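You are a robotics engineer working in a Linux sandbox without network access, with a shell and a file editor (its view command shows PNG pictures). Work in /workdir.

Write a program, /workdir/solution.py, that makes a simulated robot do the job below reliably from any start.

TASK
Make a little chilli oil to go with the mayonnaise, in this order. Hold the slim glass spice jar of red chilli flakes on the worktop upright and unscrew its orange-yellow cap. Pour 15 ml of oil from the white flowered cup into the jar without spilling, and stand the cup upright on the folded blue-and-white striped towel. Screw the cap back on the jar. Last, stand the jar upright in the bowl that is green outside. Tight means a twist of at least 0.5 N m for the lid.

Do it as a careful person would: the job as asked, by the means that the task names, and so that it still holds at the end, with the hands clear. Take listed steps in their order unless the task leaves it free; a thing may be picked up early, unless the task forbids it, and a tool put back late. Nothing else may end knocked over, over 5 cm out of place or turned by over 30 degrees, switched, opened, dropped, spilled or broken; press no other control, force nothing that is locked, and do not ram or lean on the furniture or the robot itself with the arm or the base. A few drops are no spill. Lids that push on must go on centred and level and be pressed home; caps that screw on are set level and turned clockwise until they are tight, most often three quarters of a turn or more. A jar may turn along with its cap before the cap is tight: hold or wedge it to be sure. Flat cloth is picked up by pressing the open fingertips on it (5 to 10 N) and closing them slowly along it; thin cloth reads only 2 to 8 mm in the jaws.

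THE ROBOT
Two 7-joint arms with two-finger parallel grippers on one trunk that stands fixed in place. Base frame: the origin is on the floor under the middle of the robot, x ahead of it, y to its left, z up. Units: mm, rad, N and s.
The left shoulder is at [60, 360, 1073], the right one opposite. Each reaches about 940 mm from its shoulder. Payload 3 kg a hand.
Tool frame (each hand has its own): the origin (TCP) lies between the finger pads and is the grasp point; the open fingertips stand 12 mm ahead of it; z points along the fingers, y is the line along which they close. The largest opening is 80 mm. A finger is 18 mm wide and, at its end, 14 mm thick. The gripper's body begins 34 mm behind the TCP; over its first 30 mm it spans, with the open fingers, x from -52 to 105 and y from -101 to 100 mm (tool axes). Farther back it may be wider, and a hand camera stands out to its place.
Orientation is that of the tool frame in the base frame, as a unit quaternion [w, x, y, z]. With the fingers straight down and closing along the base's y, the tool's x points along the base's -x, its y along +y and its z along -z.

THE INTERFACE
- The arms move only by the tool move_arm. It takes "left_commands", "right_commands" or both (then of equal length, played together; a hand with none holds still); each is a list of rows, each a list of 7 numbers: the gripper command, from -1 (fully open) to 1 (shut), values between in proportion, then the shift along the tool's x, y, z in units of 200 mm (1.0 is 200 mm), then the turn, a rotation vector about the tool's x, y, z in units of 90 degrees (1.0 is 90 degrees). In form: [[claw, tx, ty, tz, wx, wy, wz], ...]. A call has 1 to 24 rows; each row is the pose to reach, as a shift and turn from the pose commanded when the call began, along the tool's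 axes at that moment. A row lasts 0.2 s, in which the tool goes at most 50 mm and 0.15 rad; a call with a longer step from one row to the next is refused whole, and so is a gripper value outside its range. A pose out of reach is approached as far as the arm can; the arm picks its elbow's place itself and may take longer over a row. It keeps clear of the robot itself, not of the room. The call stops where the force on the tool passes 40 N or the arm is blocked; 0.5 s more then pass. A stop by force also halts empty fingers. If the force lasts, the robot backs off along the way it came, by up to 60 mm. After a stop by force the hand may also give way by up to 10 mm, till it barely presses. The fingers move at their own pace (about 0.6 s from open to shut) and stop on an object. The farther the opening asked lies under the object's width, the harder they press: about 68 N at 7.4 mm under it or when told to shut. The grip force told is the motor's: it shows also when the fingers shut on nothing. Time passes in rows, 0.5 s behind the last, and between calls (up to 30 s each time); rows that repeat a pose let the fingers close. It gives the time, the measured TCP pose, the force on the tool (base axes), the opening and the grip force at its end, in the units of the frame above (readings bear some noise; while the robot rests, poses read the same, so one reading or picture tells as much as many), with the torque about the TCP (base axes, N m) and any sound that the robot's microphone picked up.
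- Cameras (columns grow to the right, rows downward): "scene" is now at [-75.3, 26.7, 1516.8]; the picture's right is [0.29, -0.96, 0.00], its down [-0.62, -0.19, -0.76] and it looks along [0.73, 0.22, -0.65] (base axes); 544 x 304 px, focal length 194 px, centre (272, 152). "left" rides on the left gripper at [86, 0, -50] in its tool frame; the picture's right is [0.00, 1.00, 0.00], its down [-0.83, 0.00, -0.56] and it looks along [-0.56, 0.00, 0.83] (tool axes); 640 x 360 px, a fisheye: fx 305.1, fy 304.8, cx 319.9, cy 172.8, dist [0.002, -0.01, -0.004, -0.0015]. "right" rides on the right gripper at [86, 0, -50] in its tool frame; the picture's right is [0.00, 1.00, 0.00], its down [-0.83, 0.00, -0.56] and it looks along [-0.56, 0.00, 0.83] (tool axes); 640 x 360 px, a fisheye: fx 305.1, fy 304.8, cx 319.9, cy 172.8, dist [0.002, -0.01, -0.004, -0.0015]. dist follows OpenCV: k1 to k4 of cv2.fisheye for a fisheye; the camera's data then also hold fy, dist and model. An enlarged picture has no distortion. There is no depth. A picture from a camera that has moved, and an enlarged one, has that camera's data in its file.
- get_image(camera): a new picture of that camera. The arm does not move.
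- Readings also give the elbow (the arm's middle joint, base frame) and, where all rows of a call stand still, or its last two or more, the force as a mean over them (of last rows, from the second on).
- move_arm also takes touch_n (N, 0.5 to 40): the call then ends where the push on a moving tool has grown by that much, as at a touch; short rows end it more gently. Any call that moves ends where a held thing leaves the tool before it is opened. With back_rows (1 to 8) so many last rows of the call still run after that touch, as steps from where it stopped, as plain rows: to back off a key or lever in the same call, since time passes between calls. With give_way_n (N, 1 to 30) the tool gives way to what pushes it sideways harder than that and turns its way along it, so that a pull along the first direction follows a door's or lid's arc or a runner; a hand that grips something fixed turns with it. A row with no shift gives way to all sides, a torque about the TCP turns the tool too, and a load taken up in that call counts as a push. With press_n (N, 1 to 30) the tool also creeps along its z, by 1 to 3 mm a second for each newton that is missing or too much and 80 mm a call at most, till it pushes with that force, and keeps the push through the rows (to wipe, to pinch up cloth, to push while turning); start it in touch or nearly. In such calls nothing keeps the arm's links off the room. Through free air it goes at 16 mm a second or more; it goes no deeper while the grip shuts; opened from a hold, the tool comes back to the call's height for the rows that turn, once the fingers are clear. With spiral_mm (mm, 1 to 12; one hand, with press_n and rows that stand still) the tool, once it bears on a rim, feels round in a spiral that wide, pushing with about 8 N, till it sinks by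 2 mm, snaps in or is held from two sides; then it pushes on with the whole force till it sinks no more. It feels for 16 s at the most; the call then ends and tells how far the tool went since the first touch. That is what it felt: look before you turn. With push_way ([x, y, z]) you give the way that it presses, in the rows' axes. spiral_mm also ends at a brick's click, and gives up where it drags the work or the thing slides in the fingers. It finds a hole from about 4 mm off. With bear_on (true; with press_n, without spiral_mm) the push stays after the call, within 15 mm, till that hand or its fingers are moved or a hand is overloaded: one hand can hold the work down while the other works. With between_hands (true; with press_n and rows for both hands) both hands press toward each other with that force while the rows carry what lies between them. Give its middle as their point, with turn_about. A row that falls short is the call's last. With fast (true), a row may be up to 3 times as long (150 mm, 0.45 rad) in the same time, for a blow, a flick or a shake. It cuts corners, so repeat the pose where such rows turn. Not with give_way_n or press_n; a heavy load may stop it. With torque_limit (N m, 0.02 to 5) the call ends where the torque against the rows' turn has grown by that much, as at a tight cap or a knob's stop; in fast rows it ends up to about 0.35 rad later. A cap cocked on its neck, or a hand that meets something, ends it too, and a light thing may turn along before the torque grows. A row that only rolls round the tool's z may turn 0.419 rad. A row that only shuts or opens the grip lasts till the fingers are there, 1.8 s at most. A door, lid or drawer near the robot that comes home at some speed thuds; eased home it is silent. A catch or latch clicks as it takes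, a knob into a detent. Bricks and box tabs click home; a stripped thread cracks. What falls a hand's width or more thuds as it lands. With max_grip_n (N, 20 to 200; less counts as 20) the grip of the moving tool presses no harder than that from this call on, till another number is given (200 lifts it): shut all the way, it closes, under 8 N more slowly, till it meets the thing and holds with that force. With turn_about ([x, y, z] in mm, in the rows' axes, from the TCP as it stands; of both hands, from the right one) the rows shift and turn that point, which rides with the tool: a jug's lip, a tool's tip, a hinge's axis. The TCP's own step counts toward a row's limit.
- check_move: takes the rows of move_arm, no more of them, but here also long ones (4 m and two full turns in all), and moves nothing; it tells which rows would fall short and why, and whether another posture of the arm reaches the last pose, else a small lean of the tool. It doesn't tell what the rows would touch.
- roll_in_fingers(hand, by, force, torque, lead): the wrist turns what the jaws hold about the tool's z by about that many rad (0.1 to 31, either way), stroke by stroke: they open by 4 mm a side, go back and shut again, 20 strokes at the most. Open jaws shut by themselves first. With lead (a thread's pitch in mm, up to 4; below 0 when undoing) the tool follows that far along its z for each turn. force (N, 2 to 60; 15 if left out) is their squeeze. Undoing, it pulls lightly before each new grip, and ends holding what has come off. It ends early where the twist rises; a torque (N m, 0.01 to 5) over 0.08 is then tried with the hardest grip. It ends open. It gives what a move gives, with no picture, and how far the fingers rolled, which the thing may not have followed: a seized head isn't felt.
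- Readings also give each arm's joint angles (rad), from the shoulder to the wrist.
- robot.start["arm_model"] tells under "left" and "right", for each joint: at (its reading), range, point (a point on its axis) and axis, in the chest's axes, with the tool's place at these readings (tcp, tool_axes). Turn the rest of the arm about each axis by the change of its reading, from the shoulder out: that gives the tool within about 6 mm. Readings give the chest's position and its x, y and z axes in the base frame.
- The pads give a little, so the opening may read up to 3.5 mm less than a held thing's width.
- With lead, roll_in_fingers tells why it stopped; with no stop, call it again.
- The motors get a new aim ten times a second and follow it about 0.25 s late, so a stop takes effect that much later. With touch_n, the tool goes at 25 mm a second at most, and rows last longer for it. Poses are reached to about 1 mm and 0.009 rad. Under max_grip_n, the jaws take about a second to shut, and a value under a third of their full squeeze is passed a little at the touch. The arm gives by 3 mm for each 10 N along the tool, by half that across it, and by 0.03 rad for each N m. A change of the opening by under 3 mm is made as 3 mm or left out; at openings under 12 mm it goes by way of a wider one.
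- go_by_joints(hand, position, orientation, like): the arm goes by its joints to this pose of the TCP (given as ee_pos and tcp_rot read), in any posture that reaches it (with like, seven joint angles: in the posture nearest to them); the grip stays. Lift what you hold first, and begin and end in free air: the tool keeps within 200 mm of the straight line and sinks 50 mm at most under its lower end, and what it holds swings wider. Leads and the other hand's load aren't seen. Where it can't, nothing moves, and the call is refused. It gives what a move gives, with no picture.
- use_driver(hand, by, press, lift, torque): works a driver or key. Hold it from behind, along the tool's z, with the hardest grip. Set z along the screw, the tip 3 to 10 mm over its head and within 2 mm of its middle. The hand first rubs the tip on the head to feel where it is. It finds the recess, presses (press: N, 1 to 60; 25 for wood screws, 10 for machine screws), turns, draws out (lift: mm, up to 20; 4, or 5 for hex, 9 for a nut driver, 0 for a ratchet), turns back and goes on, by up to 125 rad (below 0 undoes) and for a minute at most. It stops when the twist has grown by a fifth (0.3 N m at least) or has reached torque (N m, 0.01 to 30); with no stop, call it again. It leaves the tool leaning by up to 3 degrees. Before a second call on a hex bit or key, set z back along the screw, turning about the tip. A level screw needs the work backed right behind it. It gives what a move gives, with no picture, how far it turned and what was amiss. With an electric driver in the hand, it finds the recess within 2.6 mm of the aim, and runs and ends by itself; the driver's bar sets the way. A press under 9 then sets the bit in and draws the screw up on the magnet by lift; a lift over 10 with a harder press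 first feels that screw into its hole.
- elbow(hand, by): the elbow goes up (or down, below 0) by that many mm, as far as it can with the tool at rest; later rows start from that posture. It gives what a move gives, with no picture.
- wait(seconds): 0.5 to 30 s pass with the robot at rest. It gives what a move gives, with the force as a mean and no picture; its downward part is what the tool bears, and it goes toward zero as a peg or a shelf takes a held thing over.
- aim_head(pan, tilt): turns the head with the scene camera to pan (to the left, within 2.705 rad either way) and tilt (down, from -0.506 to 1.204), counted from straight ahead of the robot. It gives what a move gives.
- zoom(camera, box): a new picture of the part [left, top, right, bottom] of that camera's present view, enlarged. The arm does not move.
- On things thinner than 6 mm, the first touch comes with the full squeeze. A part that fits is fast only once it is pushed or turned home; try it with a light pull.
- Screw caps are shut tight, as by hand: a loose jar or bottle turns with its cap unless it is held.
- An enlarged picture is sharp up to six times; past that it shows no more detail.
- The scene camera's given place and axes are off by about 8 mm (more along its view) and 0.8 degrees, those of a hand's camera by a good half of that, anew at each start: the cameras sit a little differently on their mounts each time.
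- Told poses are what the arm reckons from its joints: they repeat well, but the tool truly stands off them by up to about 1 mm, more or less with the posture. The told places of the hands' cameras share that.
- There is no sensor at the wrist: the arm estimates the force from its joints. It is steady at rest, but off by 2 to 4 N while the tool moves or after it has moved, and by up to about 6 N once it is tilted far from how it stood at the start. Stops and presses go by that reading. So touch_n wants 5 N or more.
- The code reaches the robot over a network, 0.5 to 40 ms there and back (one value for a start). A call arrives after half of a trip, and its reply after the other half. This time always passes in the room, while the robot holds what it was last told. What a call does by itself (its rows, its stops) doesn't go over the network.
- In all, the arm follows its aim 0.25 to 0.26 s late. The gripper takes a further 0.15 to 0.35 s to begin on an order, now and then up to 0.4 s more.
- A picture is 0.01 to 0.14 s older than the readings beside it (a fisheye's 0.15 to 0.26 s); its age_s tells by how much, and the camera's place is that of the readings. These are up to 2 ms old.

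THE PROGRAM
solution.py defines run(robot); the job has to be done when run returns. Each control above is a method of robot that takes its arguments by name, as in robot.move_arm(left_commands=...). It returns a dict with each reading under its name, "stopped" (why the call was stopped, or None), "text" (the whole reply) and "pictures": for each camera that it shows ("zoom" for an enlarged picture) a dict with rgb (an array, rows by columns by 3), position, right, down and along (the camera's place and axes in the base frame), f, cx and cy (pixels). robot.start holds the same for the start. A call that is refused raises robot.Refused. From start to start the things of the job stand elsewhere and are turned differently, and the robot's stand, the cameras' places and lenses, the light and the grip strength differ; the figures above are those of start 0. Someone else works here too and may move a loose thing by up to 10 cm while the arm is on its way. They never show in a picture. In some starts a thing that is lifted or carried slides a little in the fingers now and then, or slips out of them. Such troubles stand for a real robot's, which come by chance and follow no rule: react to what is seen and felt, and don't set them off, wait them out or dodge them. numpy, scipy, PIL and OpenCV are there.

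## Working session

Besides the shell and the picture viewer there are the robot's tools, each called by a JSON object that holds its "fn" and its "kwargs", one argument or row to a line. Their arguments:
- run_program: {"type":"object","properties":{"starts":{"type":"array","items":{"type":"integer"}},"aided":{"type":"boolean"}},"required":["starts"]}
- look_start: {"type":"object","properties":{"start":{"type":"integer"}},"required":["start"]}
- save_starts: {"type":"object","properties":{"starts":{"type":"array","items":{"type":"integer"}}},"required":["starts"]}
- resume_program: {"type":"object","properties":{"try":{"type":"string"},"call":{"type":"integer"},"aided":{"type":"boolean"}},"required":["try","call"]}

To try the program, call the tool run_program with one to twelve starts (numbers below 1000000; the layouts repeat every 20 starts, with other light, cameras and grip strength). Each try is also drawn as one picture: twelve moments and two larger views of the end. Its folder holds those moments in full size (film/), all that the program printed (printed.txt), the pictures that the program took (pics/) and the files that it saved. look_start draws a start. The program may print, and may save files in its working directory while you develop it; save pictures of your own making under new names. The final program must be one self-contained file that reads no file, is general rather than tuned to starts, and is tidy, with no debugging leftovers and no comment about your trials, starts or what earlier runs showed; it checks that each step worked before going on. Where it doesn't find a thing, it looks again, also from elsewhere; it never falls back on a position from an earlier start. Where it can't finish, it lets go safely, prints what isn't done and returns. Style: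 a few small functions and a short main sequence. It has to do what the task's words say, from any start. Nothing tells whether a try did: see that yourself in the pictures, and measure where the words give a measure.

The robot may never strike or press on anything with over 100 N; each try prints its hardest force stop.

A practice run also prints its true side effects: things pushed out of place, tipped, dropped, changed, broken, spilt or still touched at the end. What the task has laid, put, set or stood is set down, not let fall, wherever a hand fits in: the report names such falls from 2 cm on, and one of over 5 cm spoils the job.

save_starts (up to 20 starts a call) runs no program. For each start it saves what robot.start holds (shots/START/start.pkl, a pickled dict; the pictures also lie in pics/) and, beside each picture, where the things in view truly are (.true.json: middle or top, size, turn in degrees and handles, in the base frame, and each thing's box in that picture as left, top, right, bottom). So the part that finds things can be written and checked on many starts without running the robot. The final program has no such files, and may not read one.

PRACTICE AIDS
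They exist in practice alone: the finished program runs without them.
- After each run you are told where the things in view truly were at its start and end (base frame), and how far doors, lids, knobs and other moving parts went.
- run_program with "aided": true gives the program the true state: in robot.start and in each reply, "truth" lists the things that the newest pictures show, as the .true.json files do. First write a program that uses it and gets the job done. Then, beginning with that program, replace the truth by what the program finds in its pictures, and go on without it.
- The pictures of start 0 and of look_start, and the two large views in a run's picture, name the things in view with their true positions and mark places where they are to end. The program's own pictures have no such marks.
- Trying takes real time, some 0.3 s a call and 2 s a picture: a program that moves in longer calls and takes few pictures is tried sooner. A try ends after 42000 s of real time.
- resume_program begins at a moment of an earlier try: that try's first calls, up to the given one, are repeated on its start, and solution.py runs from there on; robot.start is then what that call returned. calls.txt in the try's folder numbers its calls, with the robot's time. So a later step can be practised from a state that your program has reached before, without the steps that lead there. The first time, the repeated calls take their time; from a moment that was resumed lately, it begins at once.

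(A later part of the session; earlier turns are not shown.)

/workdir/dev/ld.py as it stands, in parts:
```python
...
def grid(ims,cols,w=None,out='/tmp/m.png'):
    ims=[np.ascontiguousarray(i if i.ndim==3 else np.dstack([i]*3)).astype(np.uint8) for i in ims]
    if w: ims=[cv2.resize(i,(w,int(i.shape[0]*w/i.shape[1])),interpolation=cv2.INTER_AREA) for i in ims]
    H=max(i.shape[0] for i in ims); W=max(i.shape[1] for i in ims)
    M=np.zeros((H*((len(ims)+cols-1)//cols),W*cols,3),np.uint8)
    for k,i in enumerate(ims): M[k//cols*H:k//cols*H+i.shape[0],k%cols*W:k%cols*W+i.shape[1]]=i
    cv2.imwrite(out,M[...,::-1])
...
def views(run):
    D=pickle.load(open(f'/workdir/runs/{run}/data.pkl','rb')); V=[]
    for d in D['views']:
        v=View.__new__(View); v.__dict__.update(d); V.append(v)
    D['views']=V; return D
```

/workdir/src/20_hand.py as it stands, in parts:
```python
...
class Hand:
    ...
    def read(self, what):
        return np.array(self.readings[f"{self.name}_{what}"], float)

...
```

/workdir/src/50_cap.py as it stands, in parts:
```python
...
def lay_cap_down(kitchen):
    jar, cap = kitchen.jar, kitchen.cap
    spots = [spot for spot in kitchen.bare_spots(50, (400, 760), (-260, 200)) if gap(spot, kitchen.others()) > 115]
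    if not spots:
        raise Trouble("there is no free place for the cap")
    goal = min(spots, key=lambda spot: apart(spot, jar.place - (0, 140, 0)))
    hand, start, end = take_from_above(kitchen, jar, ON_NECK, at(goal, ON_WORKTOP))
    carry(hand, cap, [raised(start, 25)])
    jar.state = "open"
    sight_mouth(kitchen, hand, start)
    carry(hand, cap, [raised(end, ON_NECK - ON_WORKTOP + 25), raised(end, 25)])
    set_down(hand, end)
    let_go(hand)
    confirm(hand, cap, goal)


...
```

{"fn": "run_program", "kwargs": {
  "starts": [162,164,167,170,171,172,173,174,175,176,177,179],
  "aided": true
}}

```text
start 162: the program ran to its end; ended at 599 s after 360 calls; force stops 0; side effects: none; picture: runs/035_start162/film.png
truly, at the start (base frame, mm): chilli flakes jar middle [812.0, 268.0, 950.0], turned 42.0 degrees; flowered cup middle [543.0, -65.0, 943.0], turned 25.0 degrees; folded tea towel middle [613.0, 161.0, 908.0], turned -70.0 degrees; dip bowl top [611.0, -264.0, 908.0], turned -163.0 degrees; green bowl middle [611.0, -264.0, 934.0], turned -163.0 degrees; lid middle [812.0, 268.0, 994.0], turned 42.0 degrees
truly, at the end (base frame, mm): chilli flakes jar middle [610.0, -265.0, 958.0], turned -5.0 degrees; flowered cup middle [611.0, 176.0, 959.0], turned 21.0 degrees; folded tea towel middle [613.0, 161.0, 908.0], turned -70.0 degrees; dip bowl top [611.0, -264.0, 908.0], turned -163.0 degrees; lid middle [610.0, -265.0, 1003.0], turned 127.0 degrees; green bowl middle [611.0, -264.0, 934.0], turned -163.0 degrees
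truly, parts that move: blender turbo key slides from 0 (shut) to 2 (open) mm: -0 at the start, -0 to -0 on the way, -0 at the end; blender on key slides from 0 (shut) to 2 (open) mm: -0 at the start, -0 to -0 on the way, -0 at the end; kitchen scale tare button slides from 0 (shut) to 2 (open) mm: -0 at the start, -0 to -0 on the way, -0 at the end; top drawer slides from 0 (shut) to 475 (open) mm: 0 at the start, 0 to 0 on the way, 0 at the end; second drawer slides from 0 (shut) to 475 (open) mm: 0 at the start, 0 to 0 on the way, 0 at the end; kettle switch turns from 0 (shut) to 14 (open) degrees: 0 at the start, 0 to 0 on the way, 0 at the end; kettle lid turns from 0 (shut) to 82 (open) degrees: -0 at the start, -0 to -0 on the way, -0 at the end; socket switch turns from -9 (shut) to 9 (open) degrees: 9 at the start, 9 to 9 on the way, 9 at the end
t 599 depths [19.89, 19.91, 15.66]
All done.

start 164: the program ran to its end; ended at 335 s after 304 calls; force stops 0; side effects: none; picture: runs/035_start164/film.png
truly, at the start (base frame, mm): chilli flakes jar middle [883.0, 171.0, 950.0], turned 91.0 degrees; flowered cup middle [725.0, 52.0, 943.0], turned 62.0 degrees; folded tea towel middle [797.0, 431.0, 908.0], turned -45.0 degrees; dip bowl top [703.0, -300.0, 908.0], turned 97.0 degrees
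truly, at the end (base frame, mm): chilli flakes jar middle [599.0, -40.0, 950.0], turned 67.0 degrees; flowered cup middle [725.0, 52.0, 943.0], turned 62.0 degrees; folded tea towel middle [797.0, 431.0, 908.0], turned -45.0 degrees; dip bowl top [703.0, -300.0, 908.0], turned 97.0 degrees; green bowl middle [703.0, -300.0, 934.0], turned 97.0 degrees
truly, parts that move: kitchen scale tare button slides from 0 (shut) to 2 (open) mm: -0 at the start, -0 to -0 on the way, -0 at the end; kettle switch turns from 0 (shut) to 14 (open) degrees: 0 at the start, 0 to 0 on the way, 0 at the end; kettle lid turns from 0 (shut) to 82 (open) degrees: -0 at the start, -0 to -0 on the way, -0 at the end; socket switch turns from -9 (shut) to 9 (open) degrees: 9 at the start, 9 to 9 on the way, 9 at the end; top drawer slides from 0 (shut) to 475 (open) mm: 0 at the start, 0 to 0 on the way, 0 at the end
open_jar: the left hand did not get through
open_jar: the left hand did not get through
open_jar: the left hand did not get through
open_jar: the left hand did not get through
open_jar: the left hand did not get through
open_jar: the left hand did not get through
open_jar: the left hand did not get through
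open_jar: the left hand did not get through
t 335 depths None
Not done: open jar, pour oil, stand cup on towel, shut jar, stand jar in bowl

start 167: the program ran to its end; ended at 524 s after 309 calls; force stops 0; side effects: none; picture: runs/035_start167/film.png
truly, at the start (base frame, mm): chilli flakes jar middle [698.0, 226.0, 950.0], turned 44.0 degrees; flowered cup middle [516.0, 15.0, 943.0], turned -1.0 degrees; folded tea towel middle [488.0, 344.0, 908.0], turned -14.0 degrees; dip bowl top [488.0, -365.0, 908.0], turned -141.0 degrees; stick blender middle [819.0, -346.0, 1171.0], turned -70.0 degrees; blender shaft middle [770.0, -363.0, 1000.0], turned -70.0 degrees; green bowl middle [488.0, -365.0, 934.0], turned -141.0 degrees; blending beaker middle [743.0, -373.0, 977.0], turned -90.0 degrees; lid middle [698.0, 226.0, 994.0], turned 44.0 degrees
truly, at the end (base frame, mm): chilli flakes jar middle [487.0, -367.0, 958.0], turned -2.0 degrees; flowered cup middle [491.0, 353.0, 959.0], turned -1.0 degrees; folded tea towel middle [488.0, 344.0, 908.0], turned -14.0 degrees; dip bowl top [488.0, -365.0, 908.0], turned -141.0 degrees; lid middle [487.0, -367.0, 1003.0], turned 126.0 degrees; green bowl middle [488.0, -365.0, 934.0], turned -141.0 degrees; blender turbo key middle [795.0, -354.0, 1203.0], slid to -0.0 (shut 0.0, open 2.0); blender on key middle [801.0, -352.0, 1227.0], slid to -0.0 (shut 0.0, open 2.0); stick blender middle [819.0, -346.0, 1171.0], turned -70.0 degrees; blender shaft middle [770.0, -363.0, 1000.0], turned -70.0 degrees; blending beaker middle [743.0, -373.0, 977.0], turned -90.0 degrees; speed dial middle [832.0, -341.0, 1269.0], turned to 0.0 degrees (shut 0.0, open 160.0)
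truly, parts that move: kitchen scale tare button slides from 0 (shut) to 2 (open) mm: -0 at the start, -0 to -0 on the way, -0 at the end; socket switch turns from -9 (shut) to 9 (open) degrees: 9 at the start, 9 to 9 on the way, 9 at the end; blender turbo key slides from 0 (shut) to 2 (open) mm: -0 at the start, -0 to -0 on the way, -0 at the end; kettle switch turns from 0 (shut) to 14 (open) degrees: 0 at the start, 0 to 0 on the way, 0 at the end; kettle lid turns from 0 (shut) to 82 (open) degrees: -0 at the start, -0 to -0 on the way, -0 at the end; top drawer slides from 0 (shut) to 475 (open) mm: 0 at the start, 0 to 0 on the way, 0 at the end; second drawer slides from 0 (shut) to 475 (open) mm: 0 at the start, 0 to 0 on the way, 0 at the end; blender on key slides from 0 (shut) to 2 (open) mm: -0 at the start, -0 to -0 on the way, -0 at the end
t 524 depths [25.85, 25.82, 20.48]
All done.

start 170: the program ran to its end; ended at 750 s after 441 calls; force stops 0; side effects: none; picture: runs/035_start170/film.png
truly, at the start (base frame, mm): chilli flakes jar middle [673.0, 235.0, 950.0], turned 124.0 degrees; flowered cup middle [533.0, -26.0, 943.0], turned -163.0 degrees; folded tea towel middle [565.0, 415.0, 908.0], turned 161.0 degrees; dip bowl top [470.0, -429.0, 908.0], turned -124.0 degrees; blender turbo key middle [795.0, -354.0, 1203.0], slid to -0.0 (shut 0.0, open 2.0); stick blender middle [819.0, -346.0, 1171.0], turned -70.0 degrees; blender shaft middle [770.0, -363.0, 1000.0], turned -70.0 degrees; lid middle [673.0, 235.0, 994.0], turned 124.0 degrees; blending beaker middle [743.0, -373.0, 977.0], turned -90.0 degrees; green bowl middle [470.0, -429.0, 934.0], turned -124.0 degrees
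truly, at the end (base frame, mm): chilli flakes jar middle [468.0, -429.0, 958.0], turned 69.0 degrees; flowered cup middle [535.0, 386.0, 959.0], turned 178.0 degrees; folded tea towel middle [547.0, 402.0, 908.0], turned 157.0 degrees; dip bowl top [470.0, -429.0, 908.0], turned -124.0 degrees; lid middle [468.0, -429.0, 1003.0], turned -49.0 degrees; green bowl middle [470.0, -429.0, 934.0], turned -124.0 degrees; blender turbo key middle [795.0, -354.0, 1203.0], slid to -0.0 (shut 0.0, open 2.0); blender on key middle [801.0, -352.0, 1227.0], slid to -0.0 (shut 0.0, open 2.0); stick blender middle [819.0, -346.0, 1171.0], turned -70.0 degrees; blender shaft middle [770.0, -363.0, 1000.0], turned -70.0 degrees; blending beaker middle [743.0, -373.0, 977.0], turned -90.0 degrees; speed dial middle [832.0, -341.0, 1269.0], turned to 0.0 degrees (shut 0.0, open 160.0)
truly, parts that move: blender turbo key slides from 0 (shut) to 2 (open) mm: -0 at the start, -0 to -0 on the way, -0 at the end; kitchen scale tare button slides from 0 (shut) to 2 (open) mm: -0 at the start, -0 to -0 on the way, -0 at the end; socket switch turns from -9 (shut) to 9 (open) degrees: 9 at the start, 9 to 9 on the way, 9 at the end; kettle switch turns from 0 (shut) to 14 (open) degrees: 0 at the start, 0 to 0 on the way, 0 at the end; kettle lid turns from 0 (shut) to 82 (open) degrees: -0 at the start, -0 to -0 on the way, -0 at the end; blender on key slides from 0 (shut) to 2 (open) mm: -0 at the start, -0 to -0 on the way, -0 at the end; speed dial turns from 0 (shut) to 160 (open) degrees: 0 at the start, 0 to 0 on the way, 0 at the end; top drawer slides from 0 (shut) to 475 (open) mm: 0 at the start, 0 to 0 on the way, 0 at the end
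open_jar: the fingers lost the cap
open_jar: the fingers lost the cap
t 750 depths [23.45, 23.48, 18.83]
All done.

start 171: the program ran to its end; ended at 554 s after 332 calls; force stops 0; side effects: none; picture: runs/035_start171/film.png
truly, at the start (base frame, mm): chilli flakes jar middle [699.0, 275.0, 950.0], turned -132.0 degrees; flowered cup middle [547.0, 113.0, 943.0], turned -77.0 degrees; folded tea towel middle [498.0, 491.0, 908.0], turned -43.0 degrees; dip bowl top [552.0, -242.0, 908.0], turned 160.0 degrees; green bowl middle [552.0, -242.0, 934.0], turned 160.0 degrees; blender turbo key middle [845.0, -304.0, 1203.0], slid to -0.0 (shut 0.0, open 2.0); stick blender middle [869.0, -296.0, 1171.0], turned -70.0 degrees; speed dial middle [882.0, -291.0, 1269.0], turned to 0.0 degrees (shut 0.0, open 160.0); lid middle [699.0, 275.0, 994.0], turned -132.0 degrees; blender shaft middle [820.0, -313.0, 1000.0], turned -70.0 degrees
truly, at the end (base frame, mm): chilli flakes jar middle [553.0, -245.0, 958.0], turned 175.0 degrees; flowered cup middle [506.0, 493.0, 959.0], turned -44.0 degrees; folded tea towel middle [498.0, 491.0, 908.0], turned -43.0 degrees; dip bowl top [552.0, -242.0, 908.0], turned 160.0 degrees; lid middle [553.0, -245.0, 1003.0], turned -48.0 degrees; green bowl middle [552.0, -242.0, 934.0], turned 160.0 degrees; blender turbo key middle [845.0, -304.0, 1203.0], slid to -0.0 (shut 0.0, open 2.0); blender on key middle [851.0, -302.0, 1227.0], slid to -0.0 (shut 0.0, open 2.0)
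truly, parts that move: blender turbo key slides from 0 (shut) to 2 (open) mm: -0 at the start, -0 to -0 on the way, -0 at the end; speed dial turns from 0 (shut) to 160 (open) degrees: 0 at the start, 0 to 0 on the way, 0 at the end; kitchen scale tare button slides from 0 (shut) to 2 (open) mm: -0 at the start, -0 to -0 on the way, -0 at the end; top drawer slides from 0 (shut) to 475 (open) mm: 0 at the start, 0 to 0 on the way, 0 at the end; socket switch turns from -9 (shut) to 9 (open) degrees: 9 at the start, 9 to 9 on the way, 9 at the end; kettle switch turns from 0 (shut) to 14 (open) degrees: 0 at the start, 0 to 0 on the way, 0 at the end; kettle lid turns from 0 (shut) to 82 (open) degrees: -0 at the start, -0 to -0 on the way, -0 at the end; blender on key slides from 0 (shut) to 2 (open) mm: -0 at the start, -0 to -0 on the way, -0 at the end
t 554 depths [25.35, 24.67, 20.82]
All done.

start 172: the program ran to its end; ended at 576 s after 362 calls; force stops 0; side effects: none; picture: runs/035_start172/film.png
truly, at the start (base frame, mm): chilli flakes jar middle [775.0, 26.0, 950.0], turned 65.0 degrees; flowered cup middle [741.0, -227.0, 943.0], turned -96.0 degrees; folded tea towel middle [736.0, 216.0, 908.0], turned -126.0 degrees; dip bowl top [619.0, -419.0, 908.0], turned -56.0 degrees; lid middle [775.0, 26.0, 994.0], turned 65.0 degrees; green bowl middle [619.0, -419.0, 934.0], turned -56.0 degrees
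truly, at the end (base frame, mm): chilli flakes jar middle [618.0, -421.0, 958.0], turned 12.0 degrees; flowered cup middle [733.0, 227.0, 959.0], turned -9.0 degrees; folded tea towel middle [736.0, 216.0, 908.0], turned -126.0 degrees; dip bowl top [619.0, -419.0, 908.0], turned -56.0 degrees; lid middle [618.0, -421.0, 1003.0], turned 143.0 degrees; green bowl middle [619.0, -419.0, 934.0], turned -56.0 degrees
truly, parts that move: kitchen scale tare button slides from 0 (shut) to 2 (open) mm: -0 at the start, -0 to -0 on the way, -0 at the end; socket switch turns from -9 (shut) to 9 (open) degrees: 9 at the start, 9 to 9 on the way, 9 at the end; kettle switch turns from 0 (shut) to 14 (open) degrees: 0 at the start, 0 to 0 on the way, 0 at the end; top drawer slides from 0 (shut) to 475 (open) mm: 0 at the start, 0 to 0 on the way, 0 at the end; second drawer slides from 0 (shut) to 475 (open) mm: 0 at the start, 0 to 0 on the way, 0 at the end; blender turbo key slides from 0 (shut) to 2 (open) mm: -0 at the start, -0 to -0 on the way, -0 at the end; blender on key slides from 0 (shut) to 2 (open) mm: -0 at the start, -0 to -0 on the way, -0 at the end; speed dial turns from 0 (shut) to 160 (open) degrees: 0 at the start, 0 to 0 on the way, 0 at the end
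t 576 depths [25.66, 25.7, 20.83]
All done.

start 173: the program ran to its end; ended at 600 s after 364 calls; force stops 0; side effects: none; picture: runs/035_start173/film.png
truly, at the start (base frame, mm): chilli flakes jar middle [665.0, 194.0, 950.0], turned 58.0 degrees; flowered cup middle [538.0, -17.0, 943.0], turned -69.0 degrees; folded tea towel middle [458.0, 157.0, 908.0], turned -73.0 degrees; dip bowl top [484.0, -341.0, 908.0], turned 44.0 degrees; lid middle [665.0, 194.0, 994.0], turned 58.0 degrees; blender turbo key middle [795.0, -354.0, 1203.0], slid to -0.0 (shut 0.0, open 2.0); green bowl middle [484.0, -341.0, 934.0], turned 44.0 degrees; stick blender middle [819.0, -346.0, 1171.0], turned -70.0 degrees
truly, at the end (base frame, mm): chilli flakes jar middle [484.0, -343.0, 958.0], turned 20.0 degrees; flowered cup middle [470.0, 166.0, 959.0], turned -46.0 degrees; folded tea towel middle [458.0, 157.0, 908.0], turned -73.0 degrees; dip bowl top [484.0, -341.0, 908.0], turned 44.0 degrees; lid middle [484.0, -343.0, 1003.0], turned 169.0 degrees; green bowl middle [484.0, -341.0, 934.0], turned 44.0 degrees; blender turbo key middle [795.0, -354.0, 1203.0], slid to -0.0 (shut 0.0, open 2.0); blender on key middle [801.0, -352.0, 1227.0], slid to -0.0 (shut 0.0, open 2.0); stick blender middle [819.0, -346.0, 1171.0], turned -70.0 degrees; blender shaft middle [770.0, -363.0, 1000.0], turned -70.0 degrees; blending beaker middle [743.0, -372.0, 977.0], turned -90.0 degrees; speed dial middle [832.0, -341.0, 1269.0], turned to 0.0 degrees (shut 0.0, open 160.0)
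truly, parts that move: blender turbo key slides from 0 (shut) to 2 (open) mm: -0 at the start, -0 to -0 on the way, -0 at the end; kitchen scale tare button slides from 0 (shut) to 2 (open) mm: -0 at the start, -0 to -0 on the way, -0 at the end; socket switch turns from -9 (shut) to 9 (open) degrees: 9 at the start, 9 to 9 on the way, 9 at the end; kettle switch turns from 0 (shut) to 14 (open) degrees: 0 at the start, 0 to 0 on the way, 0 at the end; kettle lid turns from 0 (shut) to 82 (open) degrees: -0 at the start, -0 to -0 on the way, -0 at the end; blender on key slides from 0 (shut) to 2 (open) mm: -0 at the start, -0 to -0 on the way, -0 at the end; speed dial turns from 0 (shut) to 160 (open) degrees: 0 at the start, 0 to 0 on the way, 0 at the end; top drawer slides from 0 (shut) to 475 (open) mm: 0 at the start, 0 to 0 on the way, 0 at the end
open_jar: the cap does not turn
t 600 depths [22.93, 22.9, 18.87]
All done.

start 174: the program ran to its end; ended at 587 s after 341 calls; force stops 0; side effects: none; picture: runs/035_start174/film.png
truly, at the start (base frame, mm): chilli flakes jar middle [677.0, -17.0, 950.0], turned -9.0 degrees; flowered cup middle [644.0, -209.0, 943.0], turned -20.0 degrees; folded tea towel middle [522.0, 145.0, 908.0], turned 155.0 degrees; dip bowl top [555.0, -545.0, 908.0], turned 43.0 degrees; blender turbo key middle [845.0, -504.0, 1203.0], slid to -0.0 (shut 0.0, open 2.0); blender on key middle [851.0, -502.0, 1227.0], slid to -0.0 (shut 0.0, open 2.0); lid middle [677.0, -17.0, 994.0], turned -9.0 degrees; stick blender middle [869.0, -496.0, 1171.0], turned -70.0 degrees; blender shaft middle [820.0, -513.0, 1000.0], turned -70.0 degrees; green bowl middle [555.0, -545.0, 934.0], turned 43.0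 degrees; blending beaker middle [793.0, -523.0, 977.0], turned -90.0 degrees
truly, at the end (base frame, mm): chilli flakes jar middle [555.0, -547.0, 958.0], turned -60.0 degrees; flowered cup middle [525.0, 145.0, 959.0], turned 0.0 degrees; folded tea towel middle [522.0, 145.0, 908.0], turned 155.0 degrees; dip bowl top [555.0, -545.0, 908.0], turned 43.0 degrees; lid middle [555.0, -547.0, 1003.0], turned 72.0 degrees; green bowl middle [555.0, -545.0, 934.0], turned 43.0 degrees; blender turbo key middle [845.0, -504.0, 1203.0], slid to -0.0 (shut 0.0, open 2.0); blender on key middle [851.0, -502.0, 1227.0], slid to -0.0 (shut 0.0, open 2.0)
truly, parts that move: blender turbo key slides from 0 (shut) to 2 (open) mm: -0 at the start, -0 to -0 on the way, -0 at the end; blender on key slides from 0 (shut) to 2 (open) mm: -0 at the start, -0 to -0 on the way, -0 at the end; kitchen scale tare button slides from 0 (shut) to 2 (open) mm: -0 at the start, -0 to -0 on the way, -0 at the end; top drawer slides from 0 (shut) to 475 (open) mm: 0 at the start, 0 to 0 on the way, 0 at the end; socket switch turns from -9 (shut) to 9 (open) degrees: 9 at the start, 9 to 9 on the way, 9 at the end; second drawer slides from 0 (shut) to 475 (open) mm: 0 at the start, 0 to 0 on the way, 0 at the end; kettle switch turns from 0 (shut) to 14 (open) degrees: 0 at the start, 0 to 0 on the way, 0 at the end; kettle lid turns from 0 (shut) to 82 (open) degrees: -0 at the start, -0 to -0 on the way, -0 at the end
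t 587 depths [24.92, 24.87, 20.52]
All done.

start 175: the program ran to its end; ended at 772 s after 440 calls; force stops 0; side effects: chilli flakes jar tipped; chilli flakes jar was dropped, not set down; picture: runs/035_start175/film.png
truly, at the start (base frame, mm): chilli flakes jar middle [591.0, 145.0, 950.0], turned -175.0 degrees; flowered cup middle [422.0, 34.0, 943.0], turned 94.0 degrees; folded tea towel middle [532.0, 314.0, 908.0], turned 178.0 degrees; dip bowl top [412.0, -346.0, 908.0], turned -24.0 degrees; lid middle [591.0, 145.0, 994.0], turned -175.0 degrees; kettle lid middle [976.0, 364.0, 1115.0], turned to -0.0 degrees (shut 0.0, open 82.0); blender on key middle [751.0, -402.0, 1227.0], slid to -0.0 (shut 0.0, open 2.0); blender turbo key middle [745.0, -404.0, 1203.0], slid to -0.0 (shut 0.0, open 2.0); speed dial middle [782.0, -391.0, 1269.0], turned to 0.0 degrees (shut 0.0, open 160.0); kitchen scale tare button middle [734.0, 55.0, 919.0], slid to -0.0 (shut 0.0, open 2.0); stick blender middle [769.0, -396.0, 1171.0], turned -70.0 degrees; kettle switch middle [902.0, 282.0, 938.0], turned to 0.0 degrees (shut 0.0, open 14.0)
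truly, at the end (base frame, mm): chilli flakes jar middle [355.0, -236.0, 922.0], turned 88.0 degrees; flowered cup middle [516.0, 306.0, 959.0], turned 138.0 degrees; folded tea towel middle [527.0, 313.0, 908.0], turned 177.0 degrees; dip bowl top [413.0, -348.0, 908.0], turned -23.0 degrees; green bowl middle [413.0, -348.0, 934.0], turned -23.0 degrees; lid middle [399.0, -238.0, 922.0], turned -92.0 degrees; stick blender middle [769.0, -396.0, 1171.0], turned -70.0 degrees; speed dial middle [782.0, -391.0, 1269.0], turned to 0.0 degrees (shut 0.0, open 160.0); blender shaft middle [720.0, -413.0, 1000.0], turned -70.0 degrees; blending beaker middle [693.0, -423.0, 977.0], turned -90.0 degrees
truly, parts that move: kettle lid turns from 0 (shut) to 82 (open) degrees: -0 at the start, -0 to -0 on the way, -0 at the end; blender on key slides from 0 (shut) to 2 (open) mm: -0 at the start, -0 to -0 on the way, -0 at the end; blender turbo key slides from 0 (shut) to 2 (open) mm: -0 at the start, -0 to -0 on the way, -0 at the end; speed dial turns from 0 (shut) to 160 (open) degrees: 0 at the start, 0 to 0 on the way, 0 at the end; kitchen scale tare button slides from 0 (shut) to 2 (open) mm: -0 at the start, -0 to -0 on the way, -0 at the end; kettle switch turns from 0 (shut) to 14 (open) degrees: 0 at the start, 0 to 0 on the way, 0 at the end; socket switch turns from -9 (shut) to 9 (open) degrees: 9 at the start, 9 to 9 on the way, 9 at the end; top drawer slides from 0 (shut) to 475 (open) mm: 0 at the start, 0 to 0 on the way, 0 at the end
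stand_jar_in_bowl: the jar does not stand where it was put
SOUND 577 heard: thud
stand_jar_in_bowl: the cap is nowhere to be seen
stand_jar_in_bowl: the fallen jar is out of reach
stand_jar_in_bowl: the fallen jar is out of reach
stand_jar_in_bowl: the fallen jar is out of reach
stand_jar_in_bowl: the fallen jar is out of reach
stand_jar_in_bowl: the fallen jar is out of reach
stand_jar_in_bowl: the fallen jar is out of reach
t 772 depths [24.48, 23.64, 23.93, 20.24]
Not done: stand jar in bowl

start 176: the program ran to its end; ended at 789 s after 480 calls; force stops 0; side effects: none; picture: runs/035_start176/film.png
truly, at the start (base frame, mm): chilli flakes jar middle [831.0, 18.0, 950.0], turned 153.0 degrees; flowered cup middle [726.0, -130.0, 943.0], turned 178.0 degrees; folded tea towel middle [579.0, 297.0, 908.0], turned -179.0 degrees; dip bowl top [639.0, -495.0, 908.0], turned 2.0 degrees; lid middle [831.0, 18.0, 994.0], turned 153.0 degrees; green bowl middle [639.0, -495.0, 934.0], turned 2.0 degrees; blender turbo key middle [945.0, -504.0, 1203.0], slid to -0.0 (shut 0.0, open 2.0); blender on key middle [951.0, -502.0, 1227.0], slid to -0.0 (shut 0.0, open 2.0)
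truly, at the end (base frame, mm): chilli flakes jar middle [638.0, -497.0, 958.0], turned 85.0 degrees; flowered cup middle [586.0, 300.0, 959.0], turned -36.0 degrees; folded tea towel middle [581.0, 303.0, 908.0], turned 178.0 degrees; dip bowl top [639.0, -495.0, 908.0], turned 2.0 degrees; lid middle [638.0, -497.0, 1002.0], turned -148.0 degrees; green bowl middle [639.0, -495.0, 934.0], turned 2.0 degrees
truly, parts that move: blender turbo key slides from 0 (shut) to 2 (open) mm: -0 at the start, -0 to -0 on the way, -0 at the end; blender on key slides from 0 (shut) to 2 (open) mm: -0 at the start, -0 to -0 on the way, -0 at the end; kitchen scale tare button slides from 0 (shut) to 2 (open) mm: -0 at the start, -0 to -0 on the way, -0 at the end; kettle switch turns from 0 (shut) to 14 (open) degrees: 0 at the start, 0 to 0 on the way, 0 at the end; socket switch turns from -9 (shut) to 9 (open) degrees: 9 at the start, 9 to 9 on the way, 9 at the end; kettle lid turns from 0 (shut) to 82 (open) degrees: -0 at the start, -0 to -0 on the way, -0 at the end; top drawer slides from 0 (shut) to 475 (open) mm: 0 at the start, 0 to 0 on the way, 0 at the end; second drawer slides from 0 (shut) to 475 (open) mm: 0 at the start, 0 to 0 on the way, 0 at the end
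stand_cup_on_towel: the towel is not where it was
stand_cup_on_towel: the cup slipped or met something
shut_jar: the left hand did not get through
t 789 depths [22.79, 22.41, 17.84]
All done.

start 177: the program ran to its end; ended at 616 s after 366 calls; force stops 0; side effects: none; picture: runs/035_start177/film.png
truly, at the start (base frame, mm): chilli flakes jar middle [586.0, 113.0, 950.0], turned 126.0 degrees; flowered cup middle [377.0, -58.0, 943.0], turned -76.0 degrees; folded tea towel middle [543.0, 339.0, 908.0], turned 78.0 degrees; dip bowl top [455.0, -329.0, 908.0], turned 97.0 degrees; lid middle [586.0, 113.0, 994.0], turned 126.0 degrees; blender on key middle [751.0, -402.0, 1227.0], slid to -0.0 (shut 0.0, open 2.0); blender turbo key middle [745.0, -404.0, 1203.0], slid to -0.0 (shut 0.0, open 2.0); stick blender middle [769.0, -396.0, 1171.0], turned -70.0 degrees; speed dial middle [782.0, -391.0, 1269.0], turned to 0.0 degrees (shut 0.0, open 160.0); blender shaft middle [720.0, -413.0, 1000.0], turned -70.0 degrees; kitchen scale tare button middle [734.0, 55.0, 919.0], slid to -0.0 (shut 0.0, open 2.0); green bowl middle [455.0, -329.0, 934.0], turned 97.0 degrees; blender plug middle [870.0, -90.0, 952.0], turned -90.0 degrees; socket switch middle [891.0, -157.0, 952.0], turned to 9.0 degrees (shut -9.0, open 9.0); blending beaker middle [693.0, -422.0, 977.0], turned -90.0 degrees; kettle lid middle [976.0, 364.0, 1115.0], turned to -0.0 degrees (shut 0.0, open 82.0)
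truly, at the end (base frame, mm): chilli flakes jar middle [455.0, -329.0, 958.0], turned 79.0 degrees; flowered cup middle [547.0, 346.0, 959.0], turned -19.0 degrees; folded tea towel middle [543.0, 339.0, 908.0], turned 78.0 degrees; dip bowl top [455.0, -329.0, 908.0], turned 97.0 degrees; lid middle [455.0, -329.0, 1002.0], turned -152.0 degrees; green bowl middle [455.0, -329.0, 934.0], turned 97.0 degrees; blender turbo key middle [745.0, -404.0, 1203.0], slid to -0.0 (shut 0.0, open 2.0); blender on key middle [751.0, -402.0, 1227.0], slid to -0.0 (shut 0.0, open 2.0); stick blender middle [769.0, -396.0, 1171.0], turned -70.0 degrees; speed dial middle [782.0, -391.0, 1269.0], turned to 0.0 degrees (shut 0.0, open 160.0); blender shaft middle [720.0, -413.0, 1000.0], turned -70.0 degrees; blending beaker middle [693.0, -422.0, 977.0], turned -90.0 degrees
truly, parts that move: blender on key slides from 0 (shut) to 2 (open) mm: -0 at the start, -0 to -0 on the way, -0 at the end; blender turbo key slides from 0 (shut) to 2 (open) mm: -0 at the start, -0 to -0 on the way, -0 at the end; speed dial turns from 0 (shut) to 160 (open) degrees: 0 at the start, 0 to 0 on the way, 0 at the end; kitchen scale tare button slides from 0 (shut) to 2 (open) mm: -0 at the start, -0 to -0 on the way, -0 at the end; socket switch turns from -9 (shut) to 9 (open) degrees: 9 at the start, 9 to 9 on the way, 9 at the end; kettle lid turns from 0 (shut) to 82 (open) degrees: -0 at the start, -0 to -0 on the way, -0 at the end; kettle switch turns from 0 (shut) to 14 (open) degrees: 0 at the start, 0 to 0 on the way, 0 at the end; top drawer slides from 0 (shut) to 475 (open) mm: 0 at the start, 0 to 0 on the way, 0 at the end
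pour_oil: the cup slipped or met something
t 616 depths [20.78, 20.78, 20.84, 16.47]
All done.

start 179: the program ran to its end; ended at 544 s after 314 calls; force stops 0; side effects: none; picture: runs/035_start179/film.png
truly, at the start (base frame, mm): chilli flakes jar middle [579.0, 226.0, 950.0], turned 16.0 degrees; flowered cup middle [503.0, -54.0, 943.0], turned 68.0 degrees; folded tea towel middle [401.0, 349.0, 908.0], turned 48.0 degrees; dip bowl top [426.0, -434.0, 908.0], turned 72.0 degrees; lid middle [579.0, 226.0, 994.0], turned 16.0 degrees; blender on key middle [751.0, -402.0, 1227.0], slid to -0.0 (shut 0.0, open 2.0); blender turbo key middle [745.0, -404.0, 1203.0], slid to -0.0 (shut 0.0, open 2.0); speed dial middle [782.0, -391.0, 1269.0], turned to 0.0 degrees (shut 0.0, open 160.0)
truly, at the end (base frame, mm): chilli flakes jar middle [425.0, -436.0, 958.0], turned -40.0 degrees; flowered cup middle [397.0, 357.0, 959.0], turned 39.0 degrees; folded tea towel middle [401.0, 349.0, 908.0], turned 48.0 degrees; dip bowl top [426.0, -434.0, 908.0], turned 72.0 degrees; lid middle [425.0, -436.0, 1003.0], turned 84.0 degrees; green bowl middle [426.0, -434.0, 934.0], turned 72.0 degrees; blender turbo key middle [745.0, -404.0, 1203.0], slid to -0.0 (shut 0.0, open 2.0); blender on key middle [751.0, -402.0, 1227.0], slid to -0.0 (shut 0.0, open 2.0); stick blender middle [769.0, -396.0, 1171.0], turned -70.0 degrees; blender shaft middle [720.0, -413.0, 1000.0], turned -70.0 degrees; speed dial middle [782.0, -391.0, 1269.0], turned to 0.0 degrees (shut 0.0, open 160.0); blending beaker middle [693.0, -422.0, 977.0], turned -90.0 degrees
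truly, parts that move: blender on key slides from 0 (shut) to 2 (open) mm: -0 at the start, -0 to -0 on the way, -0 at the end; blender turbo key slides from 0 (shut) to 2 (open) mm: -0 at the start, -0 to -0 on the way, -0 at the end; speed dial turns from 0 (shut) to 160 (open) degrees: 0 at the start, 0 to 0 on the way, 0 at the end; kitchen scale tare button slides from 0 (shut) to 2 (open) mm: -0 at the start, -0 to -0 on the way, -0 at the end; socket switch turns from -9 (shut) to 9 (open) degrees: 9 at the start, 9 to 9 on the way, 9 at the end; kettle lid turns from 0 (shut) to 82 (open) degrees: -0 at the start, -0 to -0 on the way, -0 at the end; kettle switch turns from 0 (shut) to 14 (open) degrees: 0 at the start, 0 to 0 on the way, 0 at the end; top drawer slides from 0 (shut) to 475 (open) mm: 0 at the start, 0 to 0 on the way, 0 at the end
t 544 depths [22.2, 22.29, 17.63]
All done.
```

```bash
cd /workdir; sed -n "/===== open_jar/,\$p" runs/035_start164/log.txt | grep -v "^  view" | sed 's/persist\///g; s/\/_sounds//; s/take_from_above/tfa/; s/  */ /g; s/op .* q / q /' | sed -n '17,48p' | cut -c1-260
```

```text
87.0 l clear_work_spot/shift/let_go/grip [ 576.2 -22.3 1047.4 143.5 -30. ]  q [-39 35 81 120 -62 36 41] 
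 spot jar 1 [599.7 -41. 994. ] tight err -1.1 -0.4
88.5 l park/travel [ 576.4 -21.9 1090.2 143.5 -30. ]  q [-43 35 87 118 -58 40 37] 
92.0 l park/travel [ 419.8 399.8 1220.2 180. 0.1]  q [-110 62 137 127 -39 104 35] 
98.0 l sight/travel [ 568.4 13.4 1089.8 300.1 83.9]  q [-48 79 93 141 10 -33 93] 
98.9 l sight/travel [ 566.9 12.9 1064.9 299.2 84. ]  q [-48 81 89 142 5 -33 94] ['left hand out of reach, approached as far as the arm can: row 2 (row 2: joint 6 at its end (1 is at the shoulder); short by 20.0 mm and 0.017 rad)']
100.0 r park/travel [ 420. -400.3 1219.7 180.2 -0.2]  q [-110 62 137 127 -39 104 35] 
101.2 l park/travel [ 566.9 13. 1089.8 299.2 83.9]  q [-48 78 92 142 8 -32 96] 
106.5 l park/travel [ 419.3 400.5 1219.7 180. 0.3]  q [-102 69 136 126 -43 110 41] 
109.0 r survey/travel [ 541.3 -191.2 1219.3 179.7 30.2]  q [-42 32 80 79 -13 119 40] 
111.2 l survey/travel [ 540.1 259.8 1221.3 180.1 29.7]  q [-54 44 96 82 -24 123 43] 
113.2 r survey/travel [ 609.7 -120.5 1220. 179.9 8. ]  q [-32 32 77 77 -26 101 41] 
115.2 l survey/travel [ 640. 209.7 1220.2 180. 4.2]  q [-46 42 92 80 -40 102 39] 
118.2 r park/travel [ 420.8 -401. 1221.1 180.1 0.1]  q [-111 61 137 127 -38 103 34] 
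121.0 l park/travel [ 420.6 400.8 1219.4 180.1 -0.1]  q [-105 67 136 126 -42 108 39] 
 spot jar 4 [595.6 -40.9 994. ] tight err 3.3 -0.9
 spot jar 4 [595.6 -40.9 994. ] tight err 3.3 -0.9
 spot cap 4 NOT 
 spot towel 4 [787.3 421.7 917. ] err 9.6 -9.3
 spot cup 4 [731.2 44.3 985. ] 116.0 err 3.3 0.4
 spot bowl 4 [ 701.2 -304.2 968. ] err 1.8 -4.2
130.5 l sight/travel [ 563. 13. 1089.6 299.8 84. ]  q [-48 73 89 142 0 -33 106] 
131.3 l sight/travel [ 561.1 12.8 1082. 299.2 83.7]  q [-48 77 91 143 4 -33 99] ['left hand out of reach, approached as far as the arm can: row 1 (row 1: joint 6 at its end (1 is at the shoulder); short by 7.0 mm and 0.0 rad)']
132.4 r park/travel [ 419.8 -399.8 1220.2 180.2 0.2]  q [-111 61 137 127 -38 103 34] 
133.5 l park/travel [ 561.2 13. 1090. 299.2 83.7]  q [-49 76 92 143 5 -32 100] 
138.9 l park/travel [ 419.3 400.1 1219.2 180.2 -0.1]  q [-102 69 136 126 -43 109 41] 
141.4 r survey/travel [ 541.1 -190.7 1220. 179.6 29.5]  q [-43 31 80 80 -12 118 39] 
143.6 l survey/travel [ 539.5 259.2 1220.4 179.7 29.9]  q [-54 43 95 82 -24 123 42] 
145.6 r survey/travel [ 609.1 -120.3 1220.5 180. 8. ]  q [-31 30 75 77 -24 100 40] 
147.6 l survey/travel [ 640.7 210.4 1219.6 180.1 4.4]  q [-46 43 93 79 -40 103 39] 
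150.6 r park/travel [ 420.7 -400.4 1218.8 180.3 -0. ]  q [-113 60 137 127 -37 102 33] 
153.3 l park/travel [ 419.4 399.8 1219.8 180. 0. ]  q [-105 67 136 126 -42 107 39] 
```

```bash
cd /workdir && for s in 170 173; do echo == $s; grep -n -B3 "blocked" runs/035_start$s/log.txt | sed 's/persist\///g; s/\/_sounds//; s/  */ /g' | cut -c1-200; done
```

```text
== 170
71-131.7 r open_jar/unscrew/regrip/grip [ 660.7 181.9 1001.2 219.9 -50.9] op 38.8 F [-0.4 -3.7 2.5] Mz 0.04 q [ 17 43 26 87 -78 9 61] 
72-136.2 r unscrew/turn_cap [ 659.5 181.6 1001.5 286.1 -51.1] op 38.8 F [-1.8 -3.6 7.6] Mz -0.32 q [ -7 83 85 69 -39 55 -60] 
73-137.1 r open_jar/unscrew/regrip/grip [ 660.1 182. 1000.6 286.3 -51.2] op 48.6 F [-2.3 -3.9 4.3] Mz -0.47 q [ -7 83 85 69 -39 55 -60] 
74:140.8 r unscrew/regrip [ 659.5 182.7 1001.6 231.5 -51.2] op 48.6 F [-0.6 -2.8 3.4] Mz -0.01 q [ 7 48 39 88 -67 5 35] STOP stopped in row 16 (right hand): the arm was blocked; the commanded pose is 
--
122-223.9 r open_jar/unscrew/regrip/grip [666. 180.7 998.9 220.3 -50.2] op 38.8 F [-1.2 -2.7 2.4] Mz -0.03 q [ 12 45 33 86 -79 12 59] 
123-228.4 r unscrew/turn_cap [666.4 181. 999.4 286.2 -50. ] op 38.8 F [-3.5 -3.7 3.7] Mz -0.48 q [ -6 83 84 66 -40 56 -60] 
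124-229.5 r open_jar/unscrew/regrip/grip [666.4 181. 999.3 286.2 -50. ] op 48.6 F [-3.2 -3.7 3.6] Mz -0.46 q [ -6 83 84 66 -40 56 -60] 
125:233.3 r unscrew/regrip [666.2 181.3 998.9 229.3 -50.4] op 48.6 F [-1.5 -2.3 2.3] Mz -0.02 q [ 6 49 40 87 -71 8 39] STOP stopped in row 17 (right hand): the arm was blocked; the commanded pose is n
== 173
34-53.5 r grip_jar_and_cap/take [ 645.6 175.6 1019.4 220. -49.9] op 52.8 F [ 1.1 -1.8 -0.3] Mz 0.1 q [ -5 52 58 91 -96 25 62] 
35-55.8 r grip_jar_and_cap/take [665.7 193.8 997.5 220. -50.1] op 52.8 F [ 1. -0.1 -0.2] Mz -0.07 q [ 0 58 56 83 -96 26 59] {'touch_n': 12} 
36-57.4 r open_jar/grip_jar_and_cap/take/grip [665.9 193.7 997.6 220. -50.1] op 38.8 F [ 1.4 -0.2 -0.7] Mz -0.06 q [ 0 58 56 83 -96 26 59] 
37:58.9 r unscrew/turn_cap [666.5 193.8 997.9 229.8 -50.1] op 38.8 F [ 0.3 -1.6 1.3] Mz -0.04 q [ -3 61 59 83 -88 21 41] STOP stopped in row 5 (right hand): the arm was blocked (forearm on something o
```

```bash
cd /workdir && sed -n "/===== stand_jar_in_bowl/,\$p" runs/035_start175/log.txt | sed 's/persist\///g; s/\/_sounds//; s/take_from_above/tfa/; s/  */ /g; s/Mz [-0-9.]* //' | sed -n '1,44p' | cut -c1-210
```

```text
===== stand_jar_in_bowl
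518.4 r sight/travel [ 594. 39.2 1091. 216.6 -0. ] op 80.0 F [0.4 0.5 0.2] q [-11 35 63 86 -32 78 18] 
519.5 r sight/travel [ 591.7 39.2 1056.2 217.1 -0.2] op 80.0 F [ 0.2 -0.3 1.3] q [-12 37 63 90 -34 74 19] 
 view 39 {'cap': array([592., 41., 995.]), 'cap_rot': (-47.0, 0), 'jar': array([592., 41., 950.]), 'jar_rot': (176.0, 0), 'cup': array([526.2, 313.3, 959. ])}
 spot jar 1 [592.2 41.4 994. ] tight err -0.4 0.1
521.0 r stand_jar_in_bowl/tfa/take/grip [ 591.6 39.2 1056.2 217.1 -0.2] op 53.0 F [ 0.2 -0.4 1.4] q [-12 37 63 90 -34 74 19] 
522.2 r take/travel [ 592.2 42.2 1056.1 216.8 0.2] op 53.0 F [ 0.2 -0.9 1.2] q [-11 37 63 89 -34 74 20] 
523.5 r tfa/take [ 592.6 40.7 1031.3 216.7 0.1] op 53.0 F [ 0.1 -0.5 2. ] q [-11 38 62 92 -35 72 20] 
525.9 r tfa/take [592.3 41.9 995.7 217. -0.1] op 53.0 F [ 0.7 -0.4 2. ] q [-10 40 59 94 -37 67 21] {'touch_n': 12} 
527.5 r stand_jar_in_bowl/tfa/take/grip [592.2 41.8 995.5 217. -0.1] op 38.8 F [ 0.6 -0.5 1.9] q [-10 40 59 94 -37 67 21] 
529.3 r stand_jar_in_bowl/carry [ 592.1 41.2 1021.3 217. -0.1] op 38.8 F [ 0.7 -0.5 -1.8] q [-10 38 60 93 -35 70 20] 
534.6 r stand_jar_in_bowl/carry [ 470.8 -213.1 1021. 185.4 -0. ] op 38.8 F [ 0. 0.6 -1.6] q [-98 31 120 142 -31 59 38] 
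536.0 r stand_jar_in_bowl/carry [ 462.2 -229.3 1020.4 182.7 -0. ] op 38.8 F [ 0.8 1.1 -0.9] q [-102 33 122 144 -33 60 41] 
538.3 r stand_jar_in_bowl/carry [ 462.9 -229.2 1082.7 182.7 -0. ] op 38.8 F [-0.2 0.4 -2. ] q [-103 37 128 138 -30 70 40] 
541.7 r stand_jar_in_bowl/carry [ 408.8 -341.8 1081.8 183.2 -0. ] op 38.6 F [ 0.5 -0.4 -0.5] q [-120 56 133 149 -38 79 34] 
 view 40 {'cap': array([ 409., -342., 1081.]), 'cap_rot': (-80.0, 0), 'jar': array([ 409., -342., 1037.]), 'jar_rot': (142.0, 0), 'cup': array([526.2, 313.3, 959. ])}
 spot bowl 1 [ 410.6 -346.8 968. ] err 1.5 -0.7
543.4 r stand_jar_in_bowl/carry [ 411.2 -346.6 1081.9 182.6 -0. ] op 38.6 F [ 0.1 -0.2 -0.8] q [-120 56 132 148 -39 79 34] 
545.6 r stand_jar_in_bowl/carry [ 410.4 -347.3 1029.1 183.2 0.1] op 38.6 F [-0.9 -0.2 -0.9] q [-121 54 127 154 -43 72 34] 
547.3 r stand_jar_in_bowl/set_down [ 410.2 -347. 1009.5 182.7 0.1] op 38.6 F [-1. -0.1 -1.1] q [-120 53 124 155 -45 69 35] {'touch_n': 10} 
549.6 r stand_jar_in_bowl/set_down [ 410.6 -346.3 1003. 182.7 0.2] op 38.6 F [-1.4 -1.3 0.6] q [-120 52 123 156 -45 68 35] {'touch_n': 6} STOP stopped in row 9 (right hand): the force on the tool changed by as 
550.8 r stand_jar_in_bowl/let_go/grip [ 410.6 -346.2 1002.9 183.2 0.2] op 52.6 F [-1.6 -1.3 0.2] q [-120 52 123 156 -45 68 35] 
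552.7 r stand_jar_in_bowl/let_go [ 410.8 -346.3 1062.4 183.2 -0.3] op 52.6 F [ 0.1 -0.1 -2.6] q [-120 56 130 151 -41 77 34] 
553.9 r stand_jar_in_bowl/let_go/grip [ 410.8 -346.3 1062.8 183.2 -0.3] op 79.6 F [ 0.1 0. -2.6] q [-120 56 130 151 -41 77 34] 
 view 41 {'cap': array([ 412., -367., 1063.]), 'cap_rot': (-80.0, 1), 'jar': array([ 412., -366., 1018.]), 'jar_rot': (142.0, 1), 'cup': array([526.2, 313.3, 959. ])}
 spot jar 1 NOT tight 
555.2 r shows_near/travel [ 411. -346.9 1089.8 183.2 -0.3] op 79.6 F [ 0.6 -0.8 -1.8] q [-120 57 133 148 -39 81 34] 
556.6 r shows_near/travel [ 435.3 -345.5 1130. 182.2 -0. ] op 79.6 F [ 0.9 -0.7 -1.1] q [-117 52 133 139 -35 84 33] 
 view 42 {'cap': array([ 436., -366., 1130.]), 'cap_rot': (-81.0, 1), 'jar': array([ 436., -365., 1085.]), 'jar_rot': (141.0, 1), 'cup': array([526.2, 313.3, 959. ])}
 spot jar 1 NOT tight 
558.5 r park/travel [ 420.2 -400.1 1219.8 180.1 0.1] op 79.6 F [ 0.6 0.4 -1.9] q [-120 55 139 128 -33 98 28] 
559.6 l park/travel [ 419.8 399.7 1220.4 180.1 -0. ] op 80.0 F [ 0.5 1.4 -1.1] q [-118 56 139 128 -34 99 30] 
562.5 r survey/travel [ 541.2 -190.1 1221.3 179.6 30.3] op 79.6 F [ 1.1 -1.4 -0.4] q [-111 -26 109 77 26 124 2] 
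 view 43 {'cap': array([ 541., -211., 1221.]), 'cap_rot': (-85.0, 30), 'jar': array([ 518., -209., 1182.]), 'jar_rot': (134.0, 30), 'cup': array([526.2, 313.3, 959. ])}
564.9 l survey/travel [ 539.7 259.8 1219.2 179.9 29.8] op 80.0 F [-0.2 1.3 0.2] q [-52 22 76 83 -9 118 26] 
 view 44 {'cap': array([ 541., -210., 1221.]), 'cap_rot': (-85.0, 30), 'jar': array([ 519., -209., 1182.]), 'jar_rot': (134.0, 30), 'cup': array([526.2, 313.3, 959. ])}
566.9 r survey/travel [ 609.2 -120.2 1220. 180. 7.8] op 79.6 F [-0.4 -0.9 -1.4] q [-104 -29 106 76 29 102 6] 
 view 45 {'cap': array([ 609., -140., 1220.]), 'cap_rot': (-84.0, 8), 'jar': array([ 603., -140., 1175.]), 'jar_rot': (139.0, 8), 'cup': array([526.2, 313.3, 959. ])}
568.9 l survey/travel [ 639.8 210. 1220.2 179.9 4.4] op 80.0 F [-0.2 1.7 -0.7] q [-43 25 73 81 -22 95 29] 
 view 46 {'cap': array([ 609., -140., 1220.]), 'cap_rot': (-84.0, 8), 'jar': array([ 603., -140., 1175.]), 'jar_rot': (139.0, 8), 'cup': array([526.2, 313.3, 959. ])}
572.0 r park/travel [ 420.2 -400.7 1221.3 180.2 -0. ] op 79.6 F [ 1.6 -0.2 -0.8] q [-52 -43 31 129 21 90 -28] 
 SOUND heard: thud
579.9 l park/travel [ 420.2 399.6 1219.1 180. 0.1] op 80.0 F [ 0.4 1.3 -0.9] q [-53 -44 32 129 21 90 -29] 
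 spot jar 4 NOT tight 
```

```bash
cd /workdir && cat > /tmp/c.py <<'E'
exec(open('dev/ld.py').read())
V=views('035_start175')['views']
grid([V[i].rgb for i in (40,41,42,43)],2,640)
E
python3 /tmp/c.py && grep -n " 55[0-4]\.\| 549\." runs/035_start175/calls.txt | cut -c1-200; grep "blocked" runs/035_start17[03]/log.txt | sed 's/.*STOP//' | cut -c1-330
```

```text
319:319 549.6 s move_arm
320:320 550.8 s move_arm
321:321 552.7 s move_arm
322:322 553.9 s move_arm
323:323 553.9 s get_image
 stopped in row 16 (right hand): the arm was blocked; the commanded pose is now the measured one ['the right forearm leant on something, up to 12 N', 'stopped in row 16 (right hand): the arm was blocked; the commanded pose is now the measured one']
 stopped in row 17 (right hand): the arm was blocked; the commanded pose is now the measured one ['the right forearm leant on something, up to 12 N', 'stopped in row 17 (right hand): the arm was blocked; the commanded pose is now the measured one']
 stopped in row 5 (right hand): the arm was blocked (forearm on something outside); the commanded pose is now the measured one ['the right forearm leant on something, up to 17 N', 'stopped in row 5 (right hand): the arm was blocked (forearm on something outside); the commanded pose is now the measured one']
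```

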